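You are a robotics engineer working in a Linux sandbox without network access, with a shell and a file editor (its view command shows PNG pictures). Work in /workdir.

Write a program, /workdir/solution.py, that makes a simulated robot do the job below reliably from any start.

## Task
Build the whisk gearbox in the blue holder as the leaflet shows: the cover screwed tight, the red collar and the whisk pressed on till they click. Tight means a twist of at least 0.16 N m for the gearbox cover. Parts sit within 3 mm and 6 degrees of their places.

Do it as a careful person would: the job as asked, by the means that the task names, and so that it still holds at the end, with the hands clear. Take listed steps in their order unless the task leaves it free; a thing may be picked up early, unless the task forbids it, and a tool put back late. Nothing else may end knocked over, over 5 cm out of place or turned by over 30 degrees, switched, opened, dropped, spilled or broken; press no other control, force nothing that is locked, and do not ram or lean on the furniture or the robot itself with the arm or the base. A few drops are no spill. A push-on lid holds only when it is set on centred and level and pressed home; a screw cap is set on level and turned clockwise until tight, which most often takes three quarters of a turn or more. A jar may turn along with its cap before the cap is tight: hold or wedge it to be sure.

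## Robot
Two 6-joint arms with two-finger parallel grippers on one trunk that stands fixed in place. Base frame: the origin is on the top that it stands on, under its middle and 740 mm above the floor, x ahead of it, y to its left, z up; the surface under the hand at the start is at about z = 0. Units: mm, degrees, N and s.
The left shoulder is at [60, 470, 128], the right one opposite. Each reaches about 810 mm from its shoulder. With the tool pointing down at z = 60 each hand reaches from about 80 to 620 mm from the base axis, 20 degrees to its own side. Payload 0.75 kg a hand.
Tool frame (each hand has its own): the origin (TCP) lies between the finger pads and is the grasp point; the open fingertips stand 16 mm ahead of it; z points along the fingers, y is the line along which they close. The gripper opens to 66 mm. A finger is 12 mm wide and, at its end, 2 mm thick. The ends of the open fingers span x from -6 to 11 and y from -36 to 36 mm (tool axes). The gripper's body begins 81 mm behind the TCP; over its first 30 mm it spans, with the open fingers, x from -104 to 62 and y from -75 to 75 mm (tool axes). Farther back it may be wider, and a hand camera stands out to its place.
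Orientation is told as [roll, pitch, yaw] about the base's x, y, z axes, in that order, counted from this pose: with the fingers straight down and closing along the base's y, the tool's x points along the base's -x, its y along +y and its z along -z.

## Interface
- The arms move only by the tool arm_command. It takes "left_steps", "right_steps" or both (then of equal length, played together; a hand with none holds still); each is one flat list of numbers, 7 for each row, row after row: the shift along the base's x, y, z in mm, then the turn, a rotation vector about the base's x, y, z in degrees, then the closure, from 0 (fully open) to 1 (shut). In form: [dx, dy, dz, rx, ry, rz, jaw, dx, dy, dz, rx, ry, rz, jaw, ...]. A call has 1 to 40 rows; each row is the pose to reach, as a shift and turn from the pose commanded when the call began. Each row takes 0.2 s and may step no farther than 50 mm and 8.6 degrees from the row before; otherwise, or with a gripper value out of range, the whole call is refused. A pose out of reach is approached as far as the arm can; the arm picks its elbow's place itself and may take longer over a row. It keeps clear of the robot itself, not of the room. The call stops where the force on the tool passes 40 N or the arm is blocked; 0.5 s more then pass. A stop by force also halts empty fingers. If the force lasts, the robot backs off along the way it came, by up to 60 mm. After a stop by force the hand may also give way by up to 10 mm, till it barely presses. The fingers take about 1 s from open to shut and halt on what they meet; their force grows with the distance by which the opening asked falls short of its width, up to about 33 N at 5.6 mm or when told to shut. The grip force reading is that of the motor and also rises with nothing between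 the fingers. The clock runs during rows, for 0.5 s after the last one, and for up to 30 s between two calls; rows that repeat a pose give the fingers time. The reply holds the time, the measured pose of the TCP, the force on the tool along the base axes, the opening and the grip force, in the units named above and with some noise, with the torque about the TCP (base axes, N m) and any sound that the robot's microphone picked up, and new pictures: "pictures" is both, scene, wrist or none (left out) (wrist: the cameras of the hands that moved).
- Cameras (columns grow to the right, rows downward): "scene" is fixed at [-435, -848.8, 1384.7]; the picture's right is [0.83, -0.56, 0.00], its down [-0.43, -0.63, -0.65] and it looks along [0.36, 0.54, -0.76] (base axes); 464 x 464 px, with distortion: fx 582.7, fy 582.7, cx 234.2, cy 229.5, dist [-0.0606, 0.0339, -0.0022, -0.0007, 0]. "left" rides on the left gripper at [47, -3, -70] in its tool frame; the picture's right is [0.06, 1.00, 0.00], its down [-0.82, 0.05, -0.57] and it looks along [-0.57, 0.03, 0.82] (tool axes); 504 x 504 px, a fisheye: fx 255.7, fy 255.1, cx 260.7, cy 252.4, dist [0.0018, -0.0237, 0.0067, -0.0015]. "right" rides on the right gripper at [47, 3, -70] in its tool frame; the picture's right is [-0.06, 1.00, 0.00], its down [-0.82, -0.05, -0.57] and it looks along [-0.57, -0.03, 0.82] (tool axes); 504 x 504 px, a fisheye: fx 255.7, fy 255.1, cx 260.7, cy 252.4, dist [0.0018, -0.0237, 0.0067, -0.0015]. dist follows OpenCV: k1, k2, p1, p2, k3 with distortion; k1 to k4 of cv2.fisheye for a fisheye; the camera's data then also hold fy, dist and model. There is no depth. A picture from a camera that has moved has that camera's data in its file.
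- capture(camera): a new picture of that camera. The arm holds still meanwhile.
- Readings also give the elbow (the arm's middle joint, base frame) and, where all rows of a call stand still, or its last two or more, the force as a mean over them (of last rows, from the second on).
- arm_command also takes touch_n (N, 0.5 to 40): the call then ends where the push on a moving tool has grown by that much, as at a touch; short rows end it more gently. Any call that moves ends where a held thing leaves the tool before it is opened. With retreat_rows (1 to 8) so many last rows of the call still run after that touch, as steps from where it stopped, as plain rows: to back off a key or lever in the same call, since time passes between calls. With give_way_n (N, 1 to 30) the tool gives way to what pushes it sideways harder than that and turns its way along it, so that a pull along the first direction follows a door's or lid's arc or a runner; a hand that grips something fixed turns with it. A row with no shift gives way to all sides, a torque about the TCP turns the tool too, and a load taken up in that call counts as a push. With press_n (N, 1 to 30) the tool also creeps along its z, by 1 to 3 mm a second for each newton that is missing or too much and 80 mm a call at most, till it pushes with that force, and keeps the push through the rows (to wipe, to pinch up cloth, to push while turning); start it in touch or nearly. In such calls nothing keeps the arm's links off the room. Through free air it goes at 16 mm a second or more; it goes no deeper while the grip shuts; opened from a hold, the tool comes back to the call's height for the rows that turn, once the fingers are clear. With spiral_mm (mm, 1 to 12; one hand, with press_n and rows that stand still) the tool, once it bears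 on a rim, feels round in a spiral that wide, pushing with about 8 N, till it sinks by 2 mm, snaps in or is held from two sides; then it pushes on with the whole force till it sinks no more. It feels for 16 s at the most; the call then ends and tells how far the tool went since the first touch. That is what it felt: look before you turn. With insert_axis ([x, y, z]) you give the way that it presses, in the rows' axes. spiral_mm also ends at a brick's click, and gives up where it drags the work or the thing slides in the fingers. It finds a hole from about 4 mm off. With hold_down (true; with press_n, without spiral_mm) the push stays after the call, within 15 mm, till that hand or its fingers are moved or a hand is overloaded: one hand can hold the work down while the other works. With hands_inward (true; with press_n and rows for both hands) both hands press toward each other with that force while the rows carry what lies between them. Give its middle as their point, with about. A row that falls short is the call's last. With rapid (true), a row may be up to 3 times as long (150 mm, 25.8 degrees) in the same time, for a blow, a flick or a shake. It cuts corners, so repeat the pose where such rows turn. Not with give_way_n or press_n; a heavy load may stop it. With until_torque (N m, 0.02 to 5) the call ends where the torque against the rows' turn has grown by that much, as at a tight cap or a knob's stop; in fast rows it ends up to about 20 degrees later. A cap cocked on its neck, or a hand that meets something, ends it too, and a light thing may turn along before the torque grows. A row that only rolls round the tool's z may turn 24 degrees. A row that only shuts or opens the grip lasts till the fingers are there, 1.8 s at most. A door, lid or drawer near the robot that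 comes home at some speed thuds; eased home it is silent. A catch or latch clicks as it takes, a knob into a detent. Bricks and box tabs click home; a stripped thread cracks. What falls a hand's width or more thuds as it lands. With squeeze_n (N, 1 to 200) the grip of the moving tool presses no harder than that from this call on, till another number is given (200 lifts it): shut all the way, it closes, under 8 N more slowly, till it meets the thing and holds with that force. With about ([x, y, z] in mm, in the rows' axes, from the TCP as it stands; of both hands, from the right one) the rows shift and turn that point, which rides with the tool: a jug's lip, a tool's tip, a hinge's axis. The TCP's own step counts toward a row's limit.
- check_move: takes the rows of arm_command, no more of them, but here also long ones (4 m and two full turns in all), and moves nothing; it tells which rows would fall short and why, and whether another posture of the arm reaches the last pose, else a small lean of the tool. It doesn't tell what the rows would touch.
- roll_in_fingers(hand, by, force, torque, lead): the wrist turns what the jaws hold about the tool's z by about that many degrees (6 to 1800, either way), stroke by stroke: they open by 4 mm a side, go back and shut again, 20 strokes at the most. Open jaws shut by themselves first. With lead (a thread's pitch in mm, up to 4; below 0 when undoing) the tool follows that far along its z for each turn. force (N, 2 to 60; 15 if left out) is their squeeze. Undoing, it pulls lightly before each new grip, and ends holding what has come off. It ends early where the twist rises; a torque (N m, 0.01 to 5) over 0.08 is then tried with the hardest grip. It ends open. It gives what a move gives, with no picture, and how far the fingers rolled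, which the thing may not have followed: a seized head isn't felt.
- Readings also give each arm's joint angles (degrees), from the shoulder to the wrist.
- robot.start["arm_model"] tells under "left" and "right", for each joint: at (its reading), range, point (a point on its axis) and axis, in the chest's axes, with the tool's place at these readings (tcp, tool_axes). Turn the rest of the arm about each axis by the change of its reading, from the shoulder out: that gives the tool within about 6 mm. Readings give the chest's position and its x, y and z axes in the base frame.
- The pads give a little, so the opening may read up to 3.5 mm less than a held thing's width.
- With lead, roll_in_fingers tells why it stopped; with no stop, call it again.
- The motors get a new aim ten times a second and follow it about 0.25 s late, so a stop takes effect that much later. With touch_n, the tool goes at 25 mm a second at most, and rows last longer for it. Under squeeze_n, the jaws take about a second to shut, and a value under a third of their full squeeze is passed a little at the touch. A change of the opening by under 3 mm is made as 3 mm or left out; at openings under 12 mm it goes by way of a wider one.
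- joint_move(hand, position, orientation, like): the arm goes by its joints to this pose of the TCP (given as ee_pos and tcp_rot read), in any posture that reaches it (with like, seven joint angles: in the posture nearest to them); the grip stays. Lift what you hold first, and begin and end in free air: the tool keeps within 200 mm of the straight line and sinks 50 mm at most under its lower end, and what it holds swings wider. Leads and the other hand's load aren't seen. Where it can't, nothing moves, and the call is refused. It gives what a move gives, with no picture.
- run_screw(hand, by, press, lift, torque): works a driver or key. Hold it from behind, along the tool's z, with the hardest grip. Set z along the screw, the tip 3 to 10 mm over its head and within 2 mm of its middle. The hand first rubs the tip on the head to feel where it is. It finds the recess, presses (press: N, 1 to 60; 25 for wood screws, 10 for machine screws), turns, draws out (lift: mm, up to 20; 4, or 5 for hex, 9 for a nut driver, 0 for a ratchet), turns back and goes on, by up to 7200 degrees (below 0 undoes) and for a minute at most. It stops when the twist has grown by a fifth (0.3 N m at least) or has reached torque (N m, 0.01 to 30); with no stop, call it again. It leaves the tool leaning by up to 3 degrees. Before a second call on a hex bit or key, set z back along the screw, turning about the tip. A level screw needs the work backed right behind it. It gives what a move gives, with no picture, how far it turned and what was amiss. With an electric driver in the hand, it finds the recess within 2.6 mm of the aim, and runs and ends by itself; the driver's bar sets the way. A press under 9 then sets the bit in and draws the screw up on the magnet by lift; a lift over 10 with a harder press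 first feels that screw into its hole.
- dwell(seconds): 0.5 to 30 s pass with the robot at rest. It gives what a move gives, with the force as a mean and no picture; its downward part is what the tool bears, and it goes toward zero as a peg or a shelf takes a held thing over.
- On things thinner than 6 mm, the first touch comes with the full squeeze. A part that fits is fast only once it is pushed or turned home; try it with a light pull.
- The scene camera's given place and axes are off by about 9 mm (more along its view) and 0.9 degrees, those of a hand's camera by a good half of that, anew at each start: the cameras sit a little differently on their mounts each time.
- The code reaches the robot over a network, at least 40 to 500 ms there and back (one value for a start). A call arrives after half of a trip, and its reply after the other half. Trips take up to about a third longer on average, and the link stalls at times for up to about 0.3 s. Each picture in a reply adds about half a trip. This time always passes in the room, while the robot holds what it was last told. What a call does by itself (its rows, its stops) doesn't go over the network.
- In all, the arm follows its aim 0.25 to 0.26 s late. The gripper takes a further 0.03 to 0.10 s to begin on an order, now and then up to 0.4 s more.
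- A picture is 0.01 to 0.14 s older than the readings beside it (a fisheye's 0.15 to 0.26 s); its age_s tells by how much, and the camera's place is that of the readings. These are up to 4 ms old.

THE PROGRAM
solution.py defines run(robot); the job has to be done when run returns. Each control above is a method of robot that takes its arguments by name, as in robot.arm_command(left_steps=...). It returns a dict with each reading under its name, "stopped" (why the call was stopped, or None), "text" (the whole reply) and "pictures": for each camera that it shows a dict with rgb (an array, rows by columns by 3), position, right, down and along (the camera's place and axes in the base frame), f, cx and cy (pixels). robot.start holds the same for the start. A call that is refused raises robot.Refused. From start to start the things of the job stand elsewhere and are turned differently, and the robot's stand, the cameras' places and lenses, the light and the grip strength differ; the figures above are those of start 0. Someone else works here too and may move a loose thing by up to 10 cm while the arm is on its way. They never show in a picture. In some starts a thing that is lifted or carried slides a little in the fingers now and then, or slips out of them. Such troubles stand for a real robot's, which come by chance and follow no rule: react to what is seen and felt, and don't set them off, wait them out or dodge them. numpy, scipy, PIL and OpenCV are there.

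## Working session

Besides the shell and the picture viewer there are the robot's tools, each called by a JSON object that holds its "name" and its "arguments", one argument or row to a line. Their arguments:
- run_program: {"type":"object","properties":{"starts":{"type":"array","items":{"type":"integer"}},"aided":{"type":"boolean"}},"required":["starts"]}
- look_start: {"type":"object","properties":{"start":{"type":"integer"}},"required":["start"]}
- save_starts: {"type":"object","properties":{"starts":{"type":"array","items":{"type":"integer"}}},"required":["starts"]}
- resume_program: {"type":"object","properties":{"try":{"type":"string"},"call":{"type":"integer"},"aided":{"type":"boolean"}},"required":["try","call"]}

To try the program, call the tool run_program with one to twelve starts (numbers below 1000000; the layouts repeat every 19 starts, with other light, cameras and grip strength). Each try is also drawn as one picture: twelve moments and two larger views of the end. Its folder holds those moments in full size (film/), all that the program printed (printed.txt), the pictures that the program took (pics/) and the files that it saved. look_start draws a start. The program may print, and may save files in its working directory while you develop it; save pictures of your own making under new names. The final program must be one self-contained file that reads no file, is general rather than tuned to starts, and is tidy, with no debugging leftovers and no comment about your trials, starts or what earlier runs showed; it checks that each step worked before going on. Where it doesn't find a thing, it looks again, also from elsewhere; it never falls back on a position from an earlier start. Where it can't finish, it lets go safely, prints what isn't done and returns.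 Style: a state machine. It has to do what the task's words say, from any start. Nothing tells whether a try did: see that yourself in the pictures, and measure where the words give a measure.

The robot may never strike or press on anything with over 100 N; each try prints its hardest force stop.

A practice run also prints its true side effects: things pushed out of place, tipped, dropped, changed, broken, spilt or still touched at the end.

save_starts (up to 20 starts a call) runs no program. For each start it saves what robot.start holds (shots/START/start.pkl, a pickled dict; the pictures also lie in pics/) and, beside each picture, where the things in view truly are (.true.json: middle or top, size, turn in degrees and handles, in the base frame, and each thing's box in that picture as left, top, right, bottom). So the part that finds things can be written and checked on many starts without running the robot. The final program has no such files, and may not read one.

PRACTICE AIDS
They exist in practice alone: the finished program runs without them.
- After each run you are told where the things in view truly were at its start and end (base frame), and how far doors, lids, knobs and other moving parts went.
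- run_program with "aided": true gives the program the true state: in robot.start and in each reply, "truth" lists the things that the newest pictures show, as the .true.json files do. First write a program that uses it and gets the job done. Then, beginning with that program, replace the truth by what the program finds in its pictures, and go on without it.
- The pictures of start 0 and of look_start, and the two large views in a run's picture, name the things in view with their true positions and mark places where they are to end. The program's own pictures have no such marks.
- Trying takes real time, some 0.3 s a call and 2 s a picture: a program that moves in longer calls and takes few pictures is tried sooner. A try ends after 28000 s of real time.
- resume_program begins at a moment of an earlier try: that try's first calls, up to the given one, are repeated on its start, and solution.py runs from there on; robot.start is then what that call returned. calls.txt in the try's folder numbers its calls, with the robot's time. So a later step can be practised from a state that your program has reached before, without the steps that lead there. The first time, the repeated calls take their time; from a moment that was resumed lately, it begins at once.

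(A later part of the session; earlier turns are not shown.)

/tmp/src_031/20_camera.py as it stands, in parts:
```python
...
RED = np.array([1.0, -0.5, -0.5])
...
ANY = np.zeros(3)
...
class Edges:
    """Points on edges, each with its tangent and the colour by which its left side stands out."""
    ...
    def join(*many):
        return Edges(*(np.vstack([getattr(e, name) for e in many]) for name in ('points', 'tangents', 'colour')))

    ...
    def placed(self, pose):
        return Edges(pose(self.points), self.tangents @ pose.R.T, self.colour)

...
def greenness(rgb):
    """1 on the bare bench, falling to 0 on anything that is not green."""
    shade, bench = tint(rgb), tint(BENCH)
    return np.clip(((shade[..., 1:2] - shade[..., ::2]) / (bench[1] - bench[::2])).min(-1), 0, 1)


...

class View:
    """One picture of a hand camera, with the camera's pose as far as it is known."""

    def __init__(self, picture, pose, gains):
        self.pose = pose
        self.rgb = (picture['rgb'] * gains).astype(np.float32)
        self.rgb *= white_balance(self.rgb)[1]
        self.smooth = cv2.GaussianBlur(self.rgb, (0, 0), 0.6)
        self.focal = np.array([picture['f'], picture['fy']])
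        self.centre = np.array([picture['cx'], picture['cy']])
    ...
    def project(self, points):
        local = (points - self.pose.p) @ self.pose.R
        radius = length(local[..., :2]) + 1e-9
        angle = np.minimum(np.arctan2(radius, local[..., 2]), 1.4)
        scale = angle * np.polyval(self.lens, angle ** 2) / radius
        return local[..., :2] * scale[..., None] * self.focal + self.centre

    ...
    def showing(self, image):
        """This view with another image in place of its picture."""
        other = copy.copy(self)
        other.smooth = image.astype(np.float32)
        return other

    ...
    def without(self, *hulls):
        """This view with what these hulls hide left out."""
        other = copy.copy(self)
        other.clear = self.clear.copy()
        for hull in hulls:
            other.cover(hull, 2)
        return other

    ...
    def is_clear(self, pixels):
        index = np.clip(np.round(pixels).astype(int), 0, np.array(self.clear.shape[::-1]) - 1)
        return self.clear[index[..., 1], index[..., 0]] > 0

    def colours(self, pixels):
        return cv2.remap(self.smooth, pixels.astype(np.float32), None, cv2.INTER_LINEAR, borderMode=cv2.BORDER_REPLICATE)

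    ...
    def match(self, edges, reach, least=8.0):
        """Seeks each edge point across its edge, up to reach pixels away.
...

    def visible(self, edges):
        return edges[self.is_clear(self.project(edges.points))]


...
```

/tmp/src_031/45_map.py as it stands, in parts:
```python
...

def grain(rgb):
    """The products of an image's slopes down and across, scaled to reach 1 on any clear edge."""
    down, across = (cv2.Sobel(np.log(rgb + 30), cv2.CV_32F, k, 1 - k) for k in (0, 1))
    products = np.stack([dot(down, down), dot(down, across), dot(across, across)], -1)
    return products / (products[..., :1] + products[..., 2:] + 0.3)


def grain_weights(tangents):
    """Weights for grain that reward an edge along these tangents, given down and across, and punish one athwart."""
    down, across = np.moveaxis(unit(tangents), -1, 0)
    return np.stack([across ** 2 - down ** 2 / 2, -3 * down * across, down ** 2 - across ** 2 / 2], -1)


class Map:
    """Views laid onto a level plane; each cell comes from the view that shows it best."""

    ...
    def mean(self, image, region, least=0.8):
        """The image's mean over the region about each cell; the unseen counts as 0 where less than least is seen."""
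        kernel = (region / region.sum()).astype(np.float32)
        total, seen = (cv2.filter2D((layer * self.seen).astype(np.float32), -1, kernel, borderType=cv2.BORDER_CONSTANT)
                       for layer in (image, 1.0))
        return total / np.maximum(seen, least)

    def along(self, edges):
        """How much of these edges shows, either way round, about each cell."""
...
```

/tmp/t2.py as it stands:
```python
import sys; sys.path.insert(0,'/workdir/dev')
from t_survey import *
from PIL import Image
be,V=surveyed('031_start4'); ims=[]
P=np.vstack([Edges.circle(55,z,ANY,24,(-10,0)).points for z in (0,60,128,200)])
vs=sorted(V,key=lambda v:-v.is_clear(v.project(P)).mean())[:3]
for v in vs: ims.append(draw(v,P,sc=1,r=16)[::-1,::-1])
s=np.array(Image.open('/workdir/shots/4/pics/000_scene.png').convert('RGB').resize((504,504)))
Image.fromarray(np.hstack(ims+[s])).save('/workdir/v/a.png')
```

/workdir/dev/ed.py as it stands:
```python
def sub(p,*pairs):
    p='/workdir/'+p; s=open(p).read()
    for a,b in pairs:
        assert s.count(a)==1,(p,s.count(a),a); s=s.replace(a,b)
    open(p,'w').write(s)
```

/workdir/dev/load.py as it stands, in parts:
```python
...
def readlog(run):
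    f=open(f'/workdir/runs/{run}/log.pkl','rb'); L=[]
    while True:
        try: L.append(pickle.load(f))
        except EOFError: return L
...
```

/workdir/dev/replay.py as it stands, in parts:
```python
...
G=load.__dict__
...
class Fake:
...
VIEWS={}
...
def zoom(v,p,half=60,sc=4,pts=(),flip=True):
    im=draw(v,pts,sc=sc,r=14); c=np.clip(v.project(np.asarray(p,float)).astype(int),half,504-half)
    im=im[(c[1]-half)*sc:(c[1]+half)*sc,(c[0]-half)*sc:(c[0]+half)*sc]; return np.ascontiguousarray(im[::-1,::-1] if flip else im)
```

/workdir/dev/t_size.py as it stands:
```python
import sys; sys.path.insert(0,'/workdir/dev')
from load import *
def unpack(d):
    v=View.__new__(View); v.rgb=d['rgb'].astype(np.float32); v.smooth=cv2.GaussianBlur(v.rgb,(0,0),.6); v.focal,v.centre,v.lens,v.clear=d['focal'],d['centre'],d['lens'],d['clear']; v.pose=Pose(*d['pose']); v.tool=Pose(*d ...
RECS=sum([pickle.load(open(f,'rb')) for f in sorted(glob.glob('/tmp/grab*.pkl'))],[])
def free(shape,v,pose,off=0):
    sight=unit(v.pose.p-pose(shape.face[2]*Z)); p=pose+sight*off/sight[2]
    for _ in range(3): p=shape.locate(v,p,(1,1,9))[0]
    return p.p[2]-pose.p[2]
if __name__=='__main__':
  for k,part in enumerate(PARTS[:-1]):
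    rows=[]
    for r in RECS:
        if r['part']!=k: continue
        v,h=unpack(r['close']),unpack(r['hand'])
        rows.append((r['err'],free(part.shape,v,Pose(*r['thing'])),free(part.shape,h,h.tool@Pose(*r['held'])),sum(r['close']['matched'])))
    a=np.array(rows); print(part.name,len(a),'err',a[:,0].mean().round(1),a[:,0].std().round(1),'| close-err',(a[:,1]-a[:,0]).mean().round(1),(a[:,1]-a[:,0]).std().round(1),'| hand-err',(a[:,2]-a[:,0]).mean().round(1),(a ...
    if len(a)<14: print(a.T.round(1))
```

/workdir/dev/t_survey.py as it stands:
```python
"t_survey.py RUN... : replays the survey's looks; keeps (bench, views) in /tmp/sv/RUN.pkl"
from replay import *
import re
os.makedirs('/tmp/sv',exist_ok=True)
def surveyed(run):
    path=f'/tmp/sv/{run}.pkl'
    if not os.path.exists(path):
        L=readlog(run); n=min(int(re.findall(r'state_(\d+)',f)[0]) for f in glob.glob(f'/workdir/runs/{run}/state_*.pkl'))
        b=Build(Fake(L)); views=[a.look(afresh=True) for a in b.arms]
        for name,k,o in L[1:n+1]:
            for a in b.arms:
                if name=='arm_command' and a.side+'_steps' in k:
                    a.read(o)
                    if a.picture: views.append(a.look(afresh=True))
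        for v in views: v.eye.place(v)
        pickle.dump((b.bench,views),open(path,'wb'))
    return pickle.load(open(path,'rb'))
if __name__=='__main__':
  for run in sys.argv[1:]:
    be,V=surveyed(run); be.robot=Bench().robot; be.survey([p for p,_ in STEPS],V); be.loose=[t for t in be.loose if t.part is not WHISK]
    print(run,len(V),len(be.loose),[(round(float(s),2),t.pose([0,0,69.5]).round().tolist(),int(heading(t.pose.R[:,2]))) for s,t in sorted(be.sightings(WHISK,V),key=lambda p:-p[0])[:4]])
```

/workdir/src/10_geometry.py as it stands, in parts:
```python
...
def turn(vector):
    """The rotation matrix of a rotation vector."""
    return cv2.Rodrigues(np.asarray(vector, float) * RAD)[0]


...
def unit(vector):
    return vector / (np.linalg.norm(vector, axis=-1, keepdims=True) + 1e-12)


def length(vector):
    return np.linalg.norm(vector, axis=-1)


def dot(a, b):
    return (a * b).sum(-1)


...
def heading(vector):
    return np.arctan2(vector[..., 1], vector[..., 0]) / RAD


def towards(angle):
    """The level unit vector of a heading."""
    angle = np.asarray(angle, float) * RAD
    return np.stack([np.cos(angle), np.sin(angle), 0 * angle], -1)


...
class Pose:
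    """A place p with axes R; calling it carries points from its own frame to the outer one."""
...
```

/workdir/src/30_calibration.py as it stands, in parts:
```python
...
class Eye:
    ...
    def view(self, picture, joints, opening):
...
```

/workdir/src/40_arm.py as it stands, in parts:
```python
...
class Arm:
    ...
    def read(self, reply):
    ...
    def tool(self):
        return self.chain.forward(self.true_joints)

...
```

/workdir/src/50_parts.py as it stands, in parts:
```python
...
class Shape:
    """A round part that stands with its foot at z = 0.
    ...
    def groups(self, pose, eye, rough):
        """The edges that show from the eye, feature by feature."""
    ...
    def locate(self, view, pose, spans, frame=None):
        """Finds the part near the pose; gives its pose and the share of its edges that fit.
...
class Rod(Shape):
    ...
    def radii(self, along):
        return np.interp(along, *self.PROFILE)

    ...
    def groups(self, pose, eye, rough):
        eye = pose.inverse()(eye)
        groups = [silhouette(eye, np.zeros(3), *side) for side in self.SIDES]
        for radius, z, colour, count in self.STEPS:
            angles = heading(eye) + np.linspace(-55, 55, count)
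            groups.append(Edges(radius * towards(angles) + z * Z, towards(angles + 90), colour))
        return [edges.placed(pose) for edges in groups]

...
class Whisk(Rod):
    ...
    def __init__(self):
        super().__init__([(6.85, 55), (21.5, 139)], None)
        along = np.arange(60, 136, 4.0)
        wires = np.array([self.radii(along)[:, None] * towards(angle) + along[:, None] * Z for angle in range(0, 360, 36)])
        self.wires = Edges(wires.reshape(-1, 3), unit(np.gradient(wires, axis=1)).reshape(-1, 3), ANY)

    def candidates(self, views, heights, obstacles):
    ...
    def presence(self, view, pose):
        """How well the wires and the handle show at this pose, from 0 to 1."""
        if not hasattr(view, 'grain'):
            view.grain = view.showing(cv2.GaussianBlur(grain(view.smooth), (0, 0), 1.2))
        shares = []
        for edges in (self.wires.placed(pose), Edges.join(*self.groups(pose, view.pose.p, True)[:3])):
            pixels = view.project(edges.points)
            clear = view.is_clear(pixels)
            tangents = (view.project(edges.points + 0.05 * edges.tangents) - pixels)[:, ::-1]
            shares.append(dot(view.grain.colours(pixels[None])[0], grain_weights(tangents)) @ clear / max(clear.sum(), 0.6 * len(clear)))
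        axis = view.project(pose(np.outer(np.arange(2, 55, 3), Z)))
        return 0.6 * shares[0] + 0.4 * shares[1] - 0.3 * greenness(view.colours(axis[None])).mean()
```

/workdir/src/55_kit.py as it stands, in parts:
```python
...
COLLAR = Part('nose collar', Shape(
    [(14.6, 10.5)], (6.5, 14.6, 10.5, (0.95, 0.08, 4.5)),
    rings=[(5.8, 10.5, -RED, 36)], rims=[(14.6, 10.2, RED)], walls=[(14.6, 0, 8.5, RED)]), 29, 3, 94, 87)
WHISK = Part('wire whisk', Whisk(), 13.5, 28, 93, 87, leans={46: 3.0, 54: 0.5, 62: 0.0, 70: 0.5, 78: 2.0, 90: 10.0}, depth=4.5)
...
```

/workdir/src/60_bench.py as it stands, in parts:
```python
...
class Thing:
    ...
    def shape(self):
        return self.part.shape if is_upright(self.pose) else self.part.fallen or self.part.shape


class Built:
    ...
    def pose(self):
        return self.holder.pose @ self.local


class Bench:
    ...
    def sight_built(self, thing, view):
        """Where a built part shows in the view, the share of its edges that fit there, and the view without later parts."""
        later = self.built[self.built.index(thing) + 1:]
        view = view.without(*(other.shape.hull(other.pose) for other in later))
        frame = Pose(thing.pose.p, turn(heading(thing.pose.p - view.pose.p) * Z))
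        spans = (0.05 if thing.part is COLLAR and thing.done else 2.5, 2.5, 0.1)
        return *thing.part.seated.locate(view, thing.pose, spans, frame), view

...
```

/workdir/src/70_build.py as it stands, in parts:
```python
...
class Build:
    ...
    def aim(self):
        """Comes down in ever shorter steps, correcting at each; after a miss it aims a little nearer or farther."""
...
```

View /workdir/v/a.png

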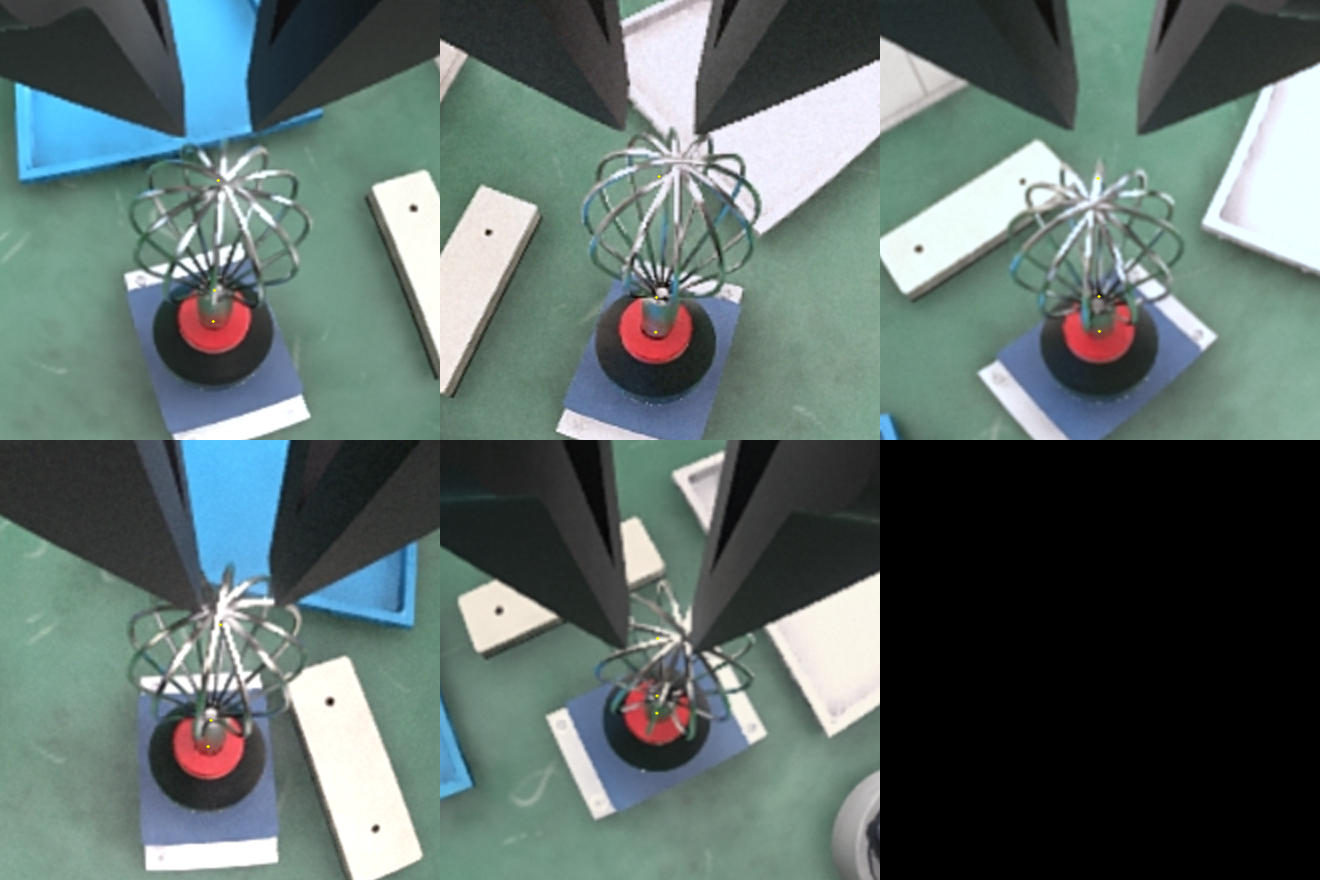

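```bash
cd /workdir/dev; python - <<'E'
from ed import sub
sub('src/50_parts.py',
("""        along = np.arange(60, 136, 4.0)
        wires = np.array([self.radii(along)[:, None] * towards(angle) + along[:, None] * Z for angle in range(0, 360, 36)])
        self.wires = Edges(wires.reshape(-1, 3), unit(np.gradient(wires, axis=1)).reshape(-1, 3), ANY)
""","""        self.wires = self.meridians(np.arange(60, 136, 4.0), 36)
        self.star = self.meridians(np.array([131, 133, 135, 136.5, 137.5, 138.3]), 6)

    def meridians(self, along, apart):
        \"\"\"Lines so many degrees apart that run along the balloon like its wires.\"\"\"
        lines = np.array([self.radii(along)[:, None] * towards(angle) + along[:, None] * Z for angle in range(0, 360, apart)])
        return Edges(lines.reshape(-1, 3), unit(np.gradient(lines, axis=1)).reshape(-1, 3), ANY)
"""),
("""        if not hasattr(view, 'grain'):
            view.grain = view.showing(cv2.GaussianBlur(grain(view.smooth), (0, 0), 1.2))
        shares = []
        for edges in (self.wires.placed(pose), Edges.join(*self.groups(pose, view.pose.p, True)[:3])):
            pixels = view.project(edges.points)
            clear = view.is_clear(pixels)
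            tangents = (view.project(edges.points + 0.05 * edges.tangents) - pixels)[:, ::-1]
            shares.append(dot(view.grain.colours(pixels[None])[0], grain_weights(tangents)) @ clear / max(clear.sum(), 0.6 * len(clear)))
        axis = view.project(pose(np.outer(np.arange(2, 55, 3), Z)))
        return 0.6 * shares[0] + 0.4 * shares[1] - 0.3 * greenness(view.colours(axis[None])).mean()
""","""        wires, handle = (view.alignment(edges, np.zeros((1, 3)))[0]
                         for edges in (self.wires.placed(pose), Edges.join(*self.groups(pose, view.pose.p, True)[:3])))
        axis = view.project(pose(np.outer(np.arange(2, 55, 3), Z)))
        return 0.6 * wires + 0.4 * handle - 0.3 * greenness(view.colours(axis[None])).mean()

    def crown(self, view, pose):
        \"\"\"How far the crossing of its wires lies beside where it would if it stood so, and how well it shows there.\"\"\"
        offsets = np.array([[x, y, 0] for x in np.arange(-12, 12.1, 0.75) for y in np.arange(-12, 12.1, 0.75)])
        scores = view.alignment(self.star.placed(pose), offsets)
        return offsets[scores.argmax()], scores.max()
"""))
sub('src/45_map.py',
('''def grain(rgb):
    """The products of an image's slopes down and across, scaled to reach 1 on any clear edge."""
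    down, across = (cv2.Sobel(np.log(rgb + 30), cv2.CV_32F, k, 1 - k) for k in (0, 1))
    products = np.stack([dot(down, down), dot(down, across), dot(across, across)], -1)
    return products / (products[..., :1] + products[..., 2:] + 0.3)


def grain_weights(tangents):
    """Weights for grain that reward an edge along these tangents, given down and across, and punish one athwart."""
    down, across = np.moveaxis(unit(tangents), -1, 0)
    return np.stack([across ** 2 - down ** 2 / 2, -3 * down * across, down ** 2 - across ** 2 / 2], -1)


''',''))
sub('src/20_camera.py',
('''class View:
''','''def grain(rgb):
    """The products of an image's slopes down and across, scaled to reach 1 on any clear edge."""
    down, across = (cv2.Sobel(np.log(rgb + 30), cv2.CV_32F, k, 1 - k) for k in (0, 1))
    products = np.stack([dot(down, down), dot(down, across), dot(across, across)], -1)
    return products / (products[..., :1] + products[..., 2:] + 0.3)


def grain_weights(tangents):
    """Weights for grain that reward an edge along these tangents, given down and across, and punish one athwart."""
    down, across = np.moveaxis(unit(tangents), -1, 0)
    return np.stack([across ** 2 - down ** 2 / 2, -3 * down * across, down ** 2 - across ** 2 / 2], -1)


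class View:
'''),
('''    def visible(self, edges):
''','''    def alignment(self, edges, offsets):
        """How well the picture's grain runs along the edges when shifted by each of the offsets, up to 1."""
        if not hasattr(self, 'grain'):
            self.grain = self.showing(cv2.GaussianBlur(grain(self.smooth), (0, 0), 1.2))
        tangents = self.project(edges.points + 0.05 * edges.tangents) - self.project(edges.points)
        pixels = self.project(edges.points + offsets[:, None])
        strength, clear = dot(self.grain.colours(pixels), grain_weights(tangents[:, ::-1])), self.is_clear(pixels)
        return (strength * clear).sum(1) / np.maximum(clear.sum(1), 0.6 * len(edges))

    def visible(self, edges):
'''))
E
cat > /tmp/t.py <<'E'
import sys,time; sys.path.insert(0,'/workdir/dev')
from t_size import *
from replay import zoom
ims=[]
for d,w,t in pickle.load(open('/tmp/crown.pkl','rb')):
    v=unpack(d); w=Pose(*w); t0=time.time(); o,s=WHISK.shape.crown(v,w); print(o,s,time.time()-t0,[WHISK.shape.crown(v,w+np.array(k))[1].round(2) for k in ([40,0,0],[-40,0,0],[0,40,0],[0,-40,0])])
    ims.append(zoom(v,w(130*Z),70,3,[w(139*Z)+o]))
ims.append(ims[0]*0)
cv2.imwrite('/workdir/v/a.png',np.vstack([np.hstack(ims[:3]),np.hstack(ims[3:])])[...,::-1])
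E
python /tmp/t.py
```

```text
[ 0.8 -2.2  0. ] 0.36096105492798525 0.13715696334838867 [np.float64(0.15), np.float64(0.19), np.float64(0.01), np.float64(0.15)]
[-3.  -3.8  0. ] 0.40974971767679685 0.07429146766662598 [np.float64(0.15), np.float64(0.11), np.float64(0.16), np.float64(0.24)]
[-4.5  5.2  0. ] 0.3922319709431174 0.07723188400268555 [np.float64(0.09), np.float64(0.17), np.float64(0.19), np.float64(0.11)]
[0.  3.8 0. ] 0.37566345074625906 0.07393145561218262 [np.float64(0.17), np.float64(0.11), np.float64(0.02), np.float64(0.14)]
[-2.2 -4.5  0. ] 0.4115759437321691 0.08240246772766113 [np.float64(0.08), np.float64(0.16), np.float64(0.18), np.float64(0.03)]
```

View /workdir/v/a.png

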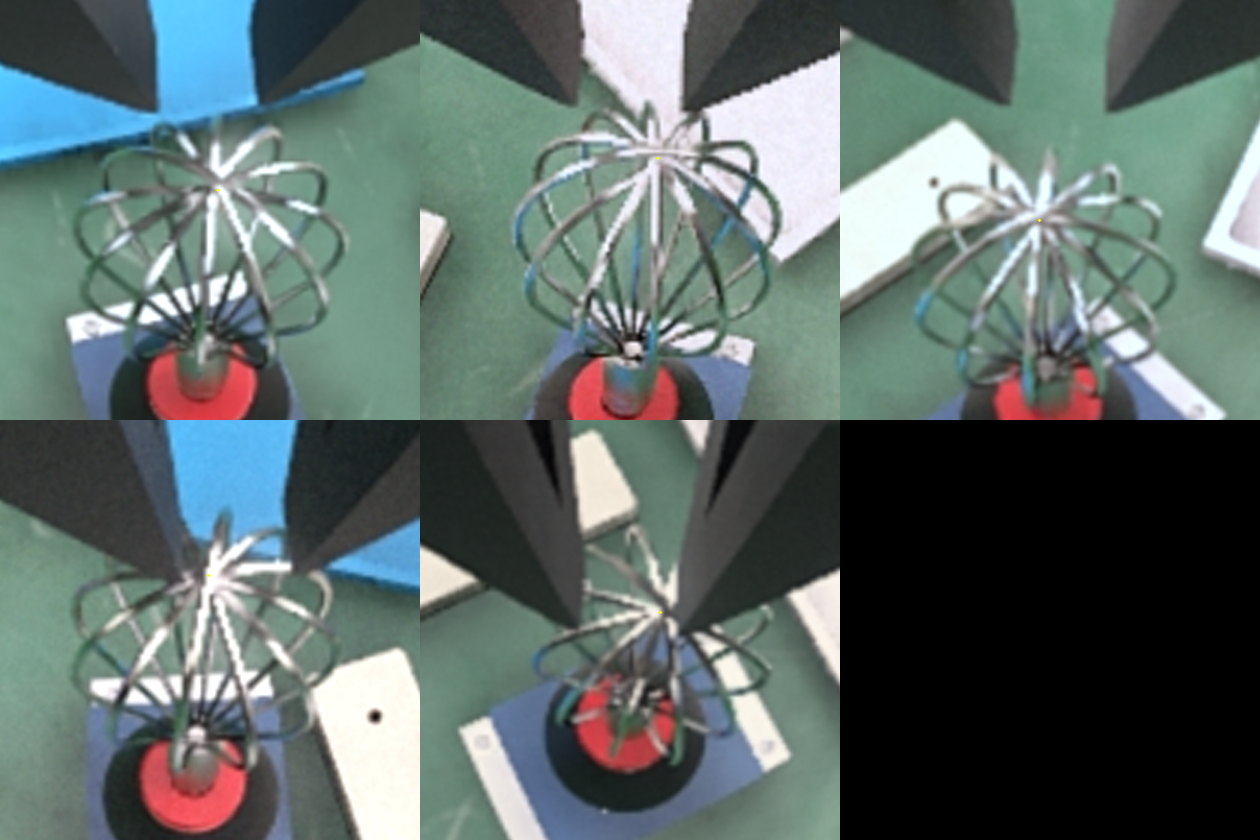

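```bash
cd /workdir/runs; for s in 2 6 7 13 14 15 17; do echo == $s; grep "wire whisk" 032_start$s/out.txt | grep -E " (aim|land|push_in) " | cut -c1-200 | sed -E 's/wire whisk +//; s/op 1[0-9.]+ //; s/yaw-?[0-9]+//' | cut -c1-150 | head -14; done
```

```text
== 2
 341 t 812.5 aim        r F[12.6 12.3 -3.8] miss[-0.2  0.2  2.9] held[31.3 -0.1 15.4] tilt0.3 TRUE[248, 11, 166] z96 tilt1  nose[ 0.3  1.  -0.3]fit0.4
 342 t 814.8 land       r F[ 1.3  0.  10.6] miss[-0.2  0.3 -0.8] held[31.3 -0.1 15.4] tilt0.6 TRUE[248, 11, 162] z92 tilt1   
 347 t 822.3 aim        r F[12.  12.7 -4.4] miss[-0.6 -0.5  2.6] held[31.2  0.  15.4] tilt0.2 TRUE[247, 10, 165] z96 tilt1  nose[ 0.2  0.5 -0.1]fit0.3
 348 t 824.6 land       r F[-9.5 -9.6  8.9] miss[-0.1  1.  -0.7] held[31.2  0.  15.4] tilt0.8 TRUE[248, 10, 162] z92 tilt1   
 351 t 830.3 aim        r F[15.  15.  -3.8] miss[0.5 0.3 2.6] held[31.2 -0.  15.4] tilt0.2 TRUE[246, 11, 165] z95 tilt1  nose[ 0.4  0.9 -0.1]fit0.36 
 352 t 832.6 land       r F[ 7.7  6.6 11.9] miss[-0.2  0.3 -0.7] held[31.2 -0.  15.4] tilt1.4 TRUE[246, 9, 162] z92 tilt1   
 358 t 841.4 aim        r F[-4.7 -4.2  1.3] miss[ 0.3 -0.7  2.2] held[31.2  0.1 15.5] tilt0.1 TRUE[250, 9, 165] z95 tilt1  nose[ 0.2  0.8 -0.1]fit0.33
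 359 t 843.6 land       r F[-1.6 -2.6  7. ] miss[-0.4  0.2 -4.1] held[31.2  0.1 15.5] tilt0.4 TRUE[249, 10, 159] z89 tilt1   
 360 t 846.1 push_in    r F[-3.6 -5.2 10.7] miss[ 0.1  1.  -7.1] held[32.3 -0.  15.7] tilt0.7 TRUE[250, 10, 156] z87 tilt1   
== 6
 336 t 859.5 aim        r F[ 6.9  8.4 -2.1] miss[0.5 0.5 4.8] held[30.9  0.2 19.9] tilt0.4 TRUE[197, -39, 168] z97 tilt2  nose[ 0.   0.  -0.1]fit0.39 
 337 t 862.0 land       r F[ 0.5 -0.3  9.1] miss[ 0.1  1.  -5.9] held[30.9  0.2 19.9] tilt0.3 TRUE[198, -39, 157] z87 tilt1   
 338 t 864.6 push_in    r F[7.3 8.5 6.1] miss[-0.1  0.9 -5.9] held[30.9  0.2 19.9] tilt0.5 TRUE[197, -40, 157] z87 tilt1   
== 7
 330 t 822.7 aim        l F[ 0.5 -0.1 -3.3] miss[-0.6 -0.3  2.9] held[30.9  0.4 15.9] tilt0.4 TRUE[247, 8, 166] z96 tilt2  nose[ 0.1 -0.1 -0.2]fit0.34
 331 t 825.1 land       l F[ 2.7 -1.7  6.5] miss[ 0.6  0.2 -5.6] held[30.9  0.4 15.9] tilt0.4 TRUE[248, 8, 157] z87 tilt2   
 332 t 827.7 push_in    l F[ 1.7 -0.1  9.6] miss[ 0.7 -0.1 -6.3] held[30.8  0.1 15.9] tilt0.7 TRUE[248, 8, 157] z86 tilt2   
== 13
 328 t 800.3 aim        r F[1.2 1.2 2.9] miss[ 0.6 -0.2  2.8] held[31.7  0.5 16.6] tilt0.3 TRUE[247, 12, 166] z95 tilt3  nose[ 1.3  0.7 -0.3]fit0.28 
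 329 t 802.5 land       r F[ 0.5 -1.   6.7] miss[ 1.1  1.6 -4. ] held[31.7  0.5 16.6] tilt0.4 TRUE[248, 13, 159] z88 tilt2   
 330 t 804.9 push_in    r F[0.  1.4 9.5] miss[ 0.9  1.1 -6.6] held[31.6  0.2 16.6] tilt0.9 TRUE[247, 12, 157] z86 tilt2   
== 14
 341 t 817.9 aim        r F[-0.3  1.3 -0.3] miss[-0.3  0.2  2.6] held[31.6 -0.  17.2] tilt0.1 TRUE[196, -38, 165] z94 tilt2  nose[0.3 0.9 0. ]fit0.49 
 342 t 820.1 land       r F[-2.4 -2.6 11.7] miss[-0.   1.   0.1] held[31.6 -0.  17.2] tilt1.0 TRUE[197, -39, 162] z92 tilt1   
 345 t 825.0 aim        r F[ 8.1  8.3 -3.1] miss[0.5 0.4 4.9] held[31.5  0.  17.2] tilt0.1 TRUE[198, -40, 167] z96 tilt2  nose[0.9 2.2 0.4]fit0.36 
 346 t 827.3 land       r F[-0.9 -2.4 11.4] miss[-0.1  0.5  0.2] held[31.5  0.  17.2] tilt0.9 TRUE[198, -41, 162] z92 tilt1   
 349 t 832.4 aim        r F[-5.4 -6.7  1.7] miss[0.3 0.4 3.5] held[31.6 -0.1 17.2] tilt0.3 TRUE[195, -38, 165] z95 tilt2  nose[0.7 1.4 0.5]fit0.39 
 350 t 834.8 land       r F[-0.8 -3.3 12.7] miss[0.3 1.3 0.2] held[31.6 -0.1 17.2] tilt0.8 TRUE[196, -38, 162] z92 tilt1   
 353 t 839.6 aim        r F[ 3.9  4.5 -0.4] miss[-0.2  0.6  4.3] held[31.5  0.1 17.2] tilt0.1 TRUE[198, -39, 166] z96 tilt2  nose[0.3 1.  0.3]fit0.47 
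 354 t 842.0 land       r F[-1.5 -3.5 12. ] miss[ 0.2  0.1 -0.2] held[31.5  0.1 17.2] tilt0.5 TRUE[199, -39, 162] z92 tilt2   
 357 t 847.3 aim        r F[-7.5 -8.1  1. ] miss[0.2 0.1 4.3] held[31.5  0.2 17.2] tilt0.2 TRUE[195, -37, 166] z96 tilt2  nose[0.8 1.5 0.1]fit0.45 
 358 t 849.7 land       r F[ 0.9 -1.7 11.3] miss[ 0.4  0.2 -0. ] held[31.5  0.2 17.2] tilt1.0 TRUE[196, -37, 162] z92 tilt1   
 376 t 891.2 aim        r F[3.6 2.4 0.1] miss[-0.1 -0.3  3.4] held[30.3 -0.  21.1] tilt0.0 TRUE[199, -38, 166] z96 tilt1  nose[ 1.4  0.5 -0.2]fit0.42 
 377 t 893.6 land       r F[-0.3 -1.4  8.4] miss[ 0.4  1.3 -3.6] held[30.3 -0.  21.1] tilt0.4 TRUE[200, -37, 159] z89 tilt1   
 378 t 896.0 push_in    r F[-1.5 -4.8  6. ] miss[ 0.6  0.4 -5.4] held[30.4  0.1 21.1] tilt0.7 TRUE[200, -37, 157] z87 tilt1   
== 15
 394 t 944.7 aim        r F[4.3 4.8 2.6] miss[0.4 0.6 4.6] held[32.5 -0.3 15.8] tilt0.2 TRUE[200, -41, 166] z95 tilt4  nose[0.3 1.1 0.1]fit0.36 
 395 t 947.2 land       r F[ 0.  -1.1 16.1] miss[0.4 1.3 4.3] held[32.5 -0.3 15.8] tilt1.3 TRUE[200, -42, 166] z95 tilt4   
 397 t 950.9 aim        r F[ 8.6  9.1 -3.8] miss[-0.7 -0.2  5.3] held[31.7 -0.5 15.6] tilt0.5 TRUE[199, -42, 166] z94 tilt5  nose[0.4 1.3 0.4]fit0.31 
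 398 t 953.7 land       r F[-2.1 -4.9 16.7] miss[-0.8  1.   5.1] held[31.7 -0.5 15.6] tilt1.0 TRUE[200, -40, 166] z94 tilt5   
 400 t 957.4 aim        r F[-8.  -8.5  1.3] miss[ 0.4 -0.3  5.4] held[31.4 -0.3 15.6] tilt0.1 TRUE[198, -41, 166] z94 tilt6  nose[0.7 1.9 0.5]fit0.16 
 401 t 960.2 land       r F[ 1.6  0.3 12.1] miss[-2.9  1.9  0.2] held[31.4 -0.3 15.6] tilt0.8 TRUE[191, -38, 161] z88 tilt11   
 404 t 965.4 aim        r F[-4.7 -4.9  0.9] miss[-0.7 -0.3  5.1] held[31.3 -0.2 15.5] tilt0.3 TRUE[197, -40, 166] z92 tilt11  nose[0.2 1.2 0.4]fit0.30
 405 t 968.0 land       r F[-7.  -6.2 11.1] miss[-5.2  4.   0.5] held[31.3 -0.2 15.5] tilt0.9 TRUE[182, -31, 159] z85 tilt28   
 407 t 972.1 aim        r F[-8.8 -8.7  1.1] miss[ 0.7 -1.4  7.9] held[32.3 -0.1 15.7] tilt0.5 TRUE[180, -39, 167] z94 tilt31  nose[ 0.5  1.2 -0.1]fit0
 427 t1015.9 aim        r F[ 6.   7.9 -2.4] miss[0.5 0.7 3.1] held[33.1  0.1 21.5] tilt0.1 TRUE[199, -39, 165] z95 tilt1  nose[ 0.   2.8 -0. ]fit0.41 
 428 t1018.3 land       r F[4.  3.1 8.2] miss[-0.6 -1.7 -5.7] held[33.1  0.1 21.5] tilt0.5 TRUE[198, -41, 157] z87 tilt1   
 429 t1020.8 push_in    r F[-3.8 -7.7  8.3] miss[-0.3 -0.4 -6. ] held[33.  -0.2 21.5] tilt0.6 TRUE[198, -39, 157] z87 tilt1   
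== 17
 324 t 811.5 aim        l F[ 0.1 -1.8  2.3] miss[-0.3 -0.4  4.1] held[28.6  0.2 23.2] tilt0.1 TRUE[149, 107, 166] z95 tilt3  nose[ 0.1 -0.   0.1]fit0.
 325 t 814.0 land       l F[ 0.4 -0.4  8.3] miss[-0.3 -0.7 -4. ] held[28.6  0.2 23.2] tilt0.8 TRUE[150, 108, 159] z88 tilt2   
 326 t 816.5 push_in    l F[ 4.  -1.4 10.4] miss[-0.1 -0.7 -6.4] held[28.6  0.4 23.1] tilt1.1 TRUE[149, 107, 156] z85 tilt2   
```

```bash
cd /workdir/dev; cat > /tmp/t.py <<'E'
import sys; sys.path.insert(0,'/workdir/dev')
from replay import *
import re
recs=[]
for s in (2,6,7,13,14,15,17):
    run=f'032_start{s}'; L=readlog(run); lines=[l for l in open(f'/workdir/runs/{run}/out.txt') if re.match(r'\s*\d+ t',l)]
    for a,l in zip(lines,lines[1:]):
        if ' aim ' in l and 'wire wh' in l and ' carry ' in a:
            n=int(a.split()[0]); R=Fake(L,n); name,b=G['load_state'](f'/workdir/runs/{run}/state_{n}.pkl',R); VIEWS.clear()
            try: b.aim()
            except Done: pass
            vs=[VIEWS[k] for k in sorted(VIEWS)][:2]; recs.append((run,n,b,vs))
ims=[]
for run,n,b,vs in recs:
    th=[t for t in b.bench.built if t.part is COLLAR][0]; o=f'{run} {n} '
    for name,kw in (('old',dict(rims=[(14.6,10.2,RED)],rings=[(5.8,10.5,-RED,36)],walls=[(14.6,0,8.5,RED)])),('wall',dict(walls=[(15.2,0.5,8.5,RED)])),('w+r',dict(rims=[(15.0,10.2,RED)],walls=[(15.2,0.5,8.5,RED)]))):
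        COLLAR.seated=Shape(COLLAR.shape.drums,COLLAR.shape.face,**kw); o+=' | '+name
        for v in vs:
            p,f,_=b.bench.sight_built(th,v.without(v.tool(b.arm.load))); side=np.cross(Z,unit((th.pose.p-v.pose.p)*(1-Z)))
            o+=' %.1f f%.2f'%((p.p-th.pose.p)@side,f)
    print(o,[round(m[0],2) for v in vs for k,m in v.matched.items() if k is b.bench.holder])
    v=vs[-1]; ims.append(zoom(v,th.pose(10*Z),70,3,Edges.join(*COLLAR.seated.groups(th.pose,v.pose.p,True)).points))
cv2.imwrite('/workdir/v/a.png',np.vstack([np.hstack(ims[k:k+3]) for k in (0,3,6)])[...,::-1])
E
python /tmp/t.py
```

```text
Traceback (most recent call last):
  File "/tmp/t.py", line 19, in <module>
    p,f,_=b.bench.sight_built(th,v.without(v.tool(b.arm.load))); side=np.cross(Z,unit((th.pose.p-v.pose.p)*(1-Z)))
          ~~~~~~~~~~~~~~~~~~~^^^^^^^^^^^^^^^^^^^^^^^^^^^^^^^^^^
  File "trace", line 39, in spied
  File "/workdir/src/60_bench.py", line 200, in sight_built
    return *thing.part.seated.locate(view, thing.pose, spans, frame), view
            ~~~~~~~~~~~~~~~~~~~~~~~~^^^^^^^^^^^^^^^^^^^^^^^^^^^^^^^^
  File "/workdir/src/50_parts.py", line 122, in locate
    edges = view.visible(Edges.join(*self.groups(pose, view.pose.p, False)))
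                         ~~~~~~~~~~^^^^^^^^^^^^^^^^^^^^^^^^^^^^^^^^^^^^^^^^
  File "/workdir/src/20_camera.py", line 41, in join
    return Edges(*(np.vstack([getattr(e, name) for e in many]) for name in ('points', 'tangents', 'colour')))
  File "/workdir/src/20_camera.py", line 41, in <genexpr>
    return Edges(*(np.vstack([getattr(e, name) for e in many]) for name in ('points', 'tangents', 'colour')))
                   ~~~~~~~~~^^^^^^^^^^^^^^^^^^^^^^^^^^^^^^^^^^
ValueError: need at least one array to concatenate
```

View /workdir/v/a.png

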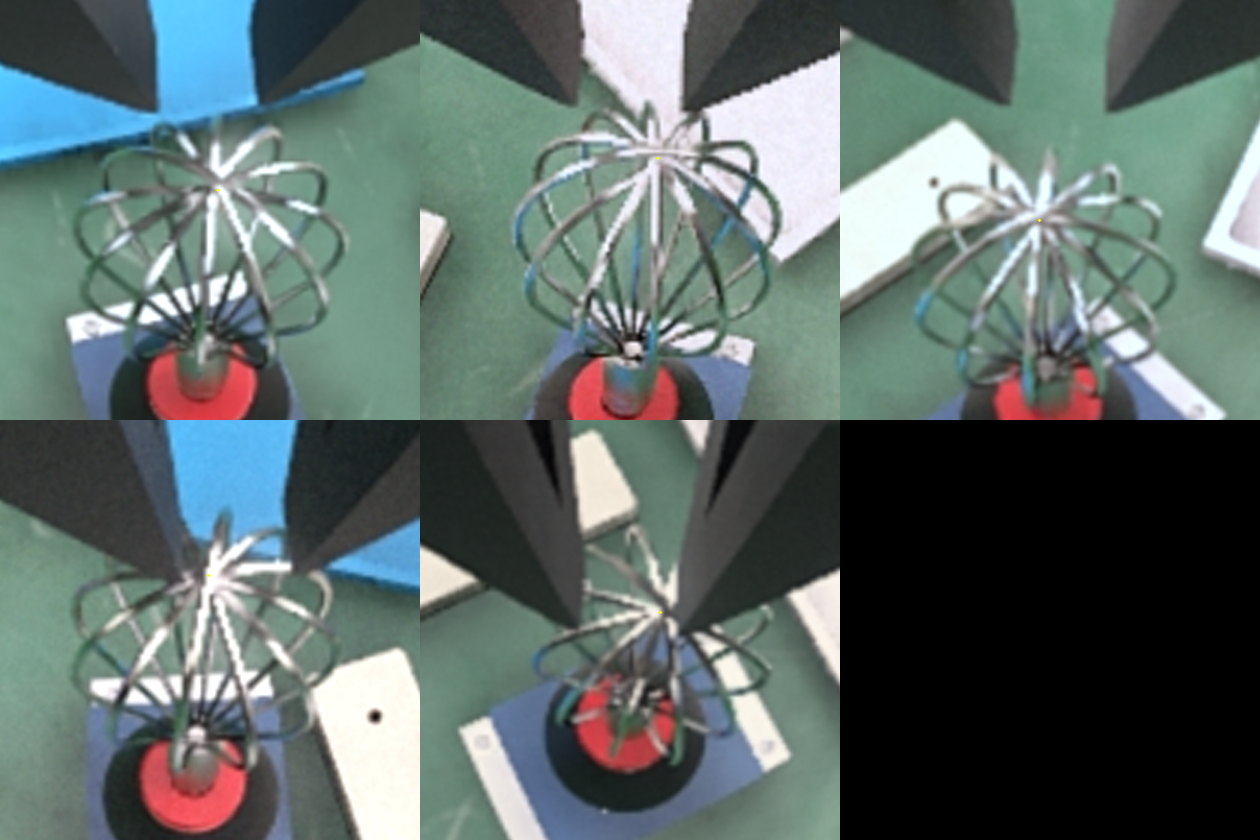

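```bash
cd /workdir/dev; sed -i 's/Shape(COLLAR.shape.drums,/Shape([(15,10.5)],/' /tmp/t.py; python /tmp/t.py
```

```text
032_start2 337  | old -1.0 f0.43 -0.4 f0.28 | wall -0.9 f1.00 -0.6 f1.00 | w+r -0.9 f0.86 -0.6 f0.85 []
032_start6 334  | old -0.0 f0.43 0.1 f0.41 | wall -0.2 f1.00 -0.3 f0.96 | w+r -0.2 f0.92 -0.3 f0.84 [np.float64(1.0), np.float64(1.0)]
032_start7 328  | old 0.1 f0.34 -0.8 f0.62 | wall -0.0 f1.00 -0.2 f1.00 | w+r -0.0 f0.90 -0.2 f0.91 []
032_start13 326  | old -1.5 f0.28 -1.5 f0.29 | wall -1.5 f1.00 -1.5 f1.00 | w+r -1.5 f0.82 -1.5 f0.88 []
032_start14 338  | old -1.0 f0.49 -0.9 f0.32 | wall -1.6 f0.88 -1.5 f0.50 | w+r -1.6 f0.84 -1.5 f0.35 []
032_start14 373  | old -1.5 f0.43 -0.9 f0.38 | wall -1.5 f1.00 -1.2 f1.00 | w+r -1.5 f0.96 -1.3 f0.90 []
032_start15 392  | old -1.1 f0.41 -1.8 f0.26 | wall -1.6 f1.00 -1.4 f1.00 | w+r -1.6 f0.62 -1.4 f0.55 []
032_start15 422  | old -2.8 f0.41 -2.9 f0.36 | wall -2.2 f1.00 -2.4 f1.00 | w+r -2.2 f0.92 -2.4 f0.55 []
032_start17 321  | old 0.2 f0.78 0.2 f0.64 | wall 0.5 f0.50 -0.1 f0.50 | w+r 0.3 f0.69 -0.1 f0.69 [np.float64(1.0), np.float64(1.0)]
```

View /workdir/v/a.png

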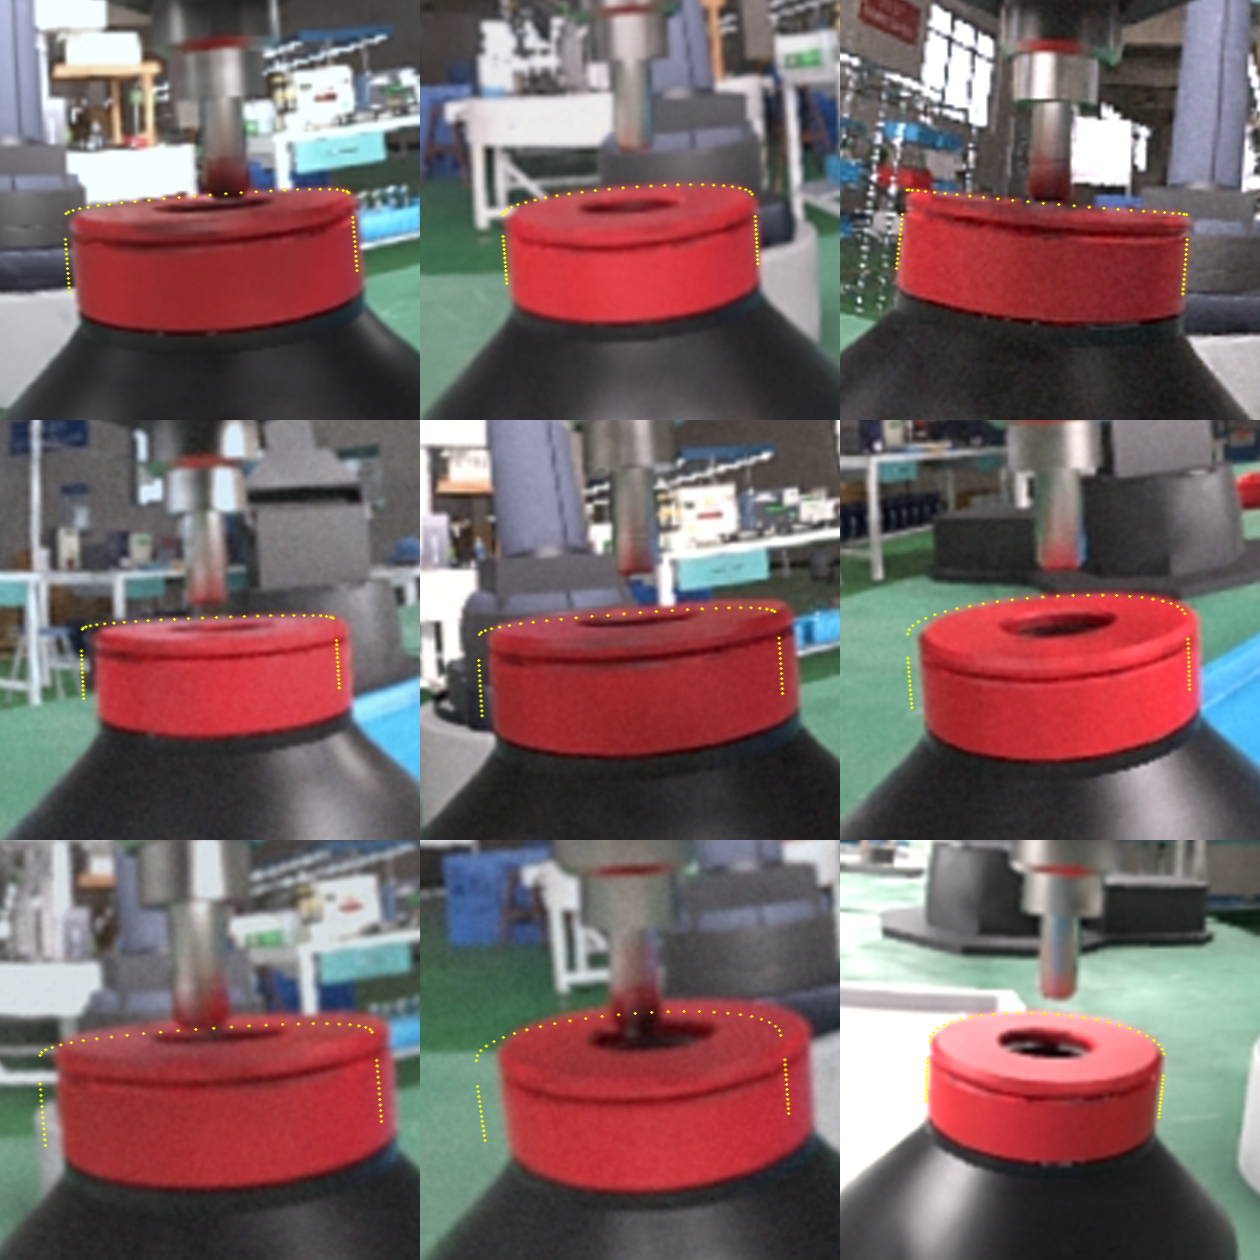

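```bash
cd /workdir/dev; python - <<'E'
s=open('/tmp/t.py').read()
i=s.index('ims=[]')
s=s[:i]+'''
for run,n,b,vs in recs:
    th=[t for t in b.bench.built if t.part is COLLAR][0]; o=f'{run} {n} '
    for blur in (.6,1.2):
      S=Shape([(15,10.5)],COLLAR.shape.face,walls=[(15.2,0.5,8.5,RED)],blur=blur); o+=' |'
      for v in vs:
        v=v.without(v.tool(b.arm.load)); fr=Pose(th.pose.p,turn(heading(th.pose.p-v.pose.p)*Z)@turn(90*Z)); p=th.pose
        for _ in range(3): p,f=S.locate(v,p,(3,.4,.1) if _==0 else (.9,.4,.1),fr)
        fr=Pose(th.pose.p,turn(heading(th.pose.p-v.pose.p)*Z)@turn(90*Z)@turn(90*X))
        for _ in range(3): p,f=S.locate(v,p,(.4,.1,3),fr)
        w=unit((th.pose.p-v.pose.p)*(1-Z)); side=np.cross(Z,w)
        o+=' side %.1f along %.1f f%.2f;'%((p.p-th.pose.p)@side,(p.p-th.pose.p)@w,f)
    print(o,'dist %.0f'%length(th.pose.p-v.pose.p))
'''
open('/tmp/t2.py','w').write(s)
E
python /tmp/t2.py
```

```text
032_start2 337  | side -0.9 along 0.9 f1.00; side -0.6 along 0.5 f1.00; | side -0.9 along 1.0 f1.00; side -0.6 along 0.6 f1.00; dist 86
032_start6 334  | side -0.2 along 0.8 f1.00; side -0.3 along 0.6 f1.00; | side -0.2 along 0.9 f1.00; side -0.3 along 0.7 f1.00; dist 97
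032_start7 328  | side -0.0 along 0.1 f1.00; side -0.2 along 0.1 f1.00; | side -0.0 along 0.2 f1.00; side -0.1 along 0.2 f1.00; dist 86
032_start13 326  | side -1.5 along 0.6 f1.00; side -1.5 along 0.0 f1.00; | side -1.5 along 0.6 f1.00; side -1.5 along 0.1 f1.00; dist 97
032_start14 338  | side -1.6 along -0.9 f1.00; side -1.4 along -1.4 f1.00; | side -1.6 along -0.8 f1.00; side -1.4 along -1.3 f1.00; dist 83
032_start14 373  | side -1.5 along 0.2 f1.00; side -1.3 along 0.3 f1.00; | side -1.5 along 0.2 f1.00; side -1.3 along 0.4 f1.00; dist 90
032_start15 392  | side -1.6 along 0.6 f1.00; side -1.5 along 0.3 f1.00; | side -1.5 along 0.6 f1.00; side -1.4 along 0.4 f1.00; dist 75
032_start15 422  | side -2.2 along -0.3 f1.00; side -2.4 along -0.1 f1.00; | side -2.2 along -0.2 f1.00; side -2.4 along -0.1 f1.00; dist 83
032_start17 321  | side 0.3 along 2.2 f1.00; side 0.1 along 2.2 f1.00; | side 0.3 along 2.3 f1.00; side 0.1 along 2.3 f1.00; dist 106
```

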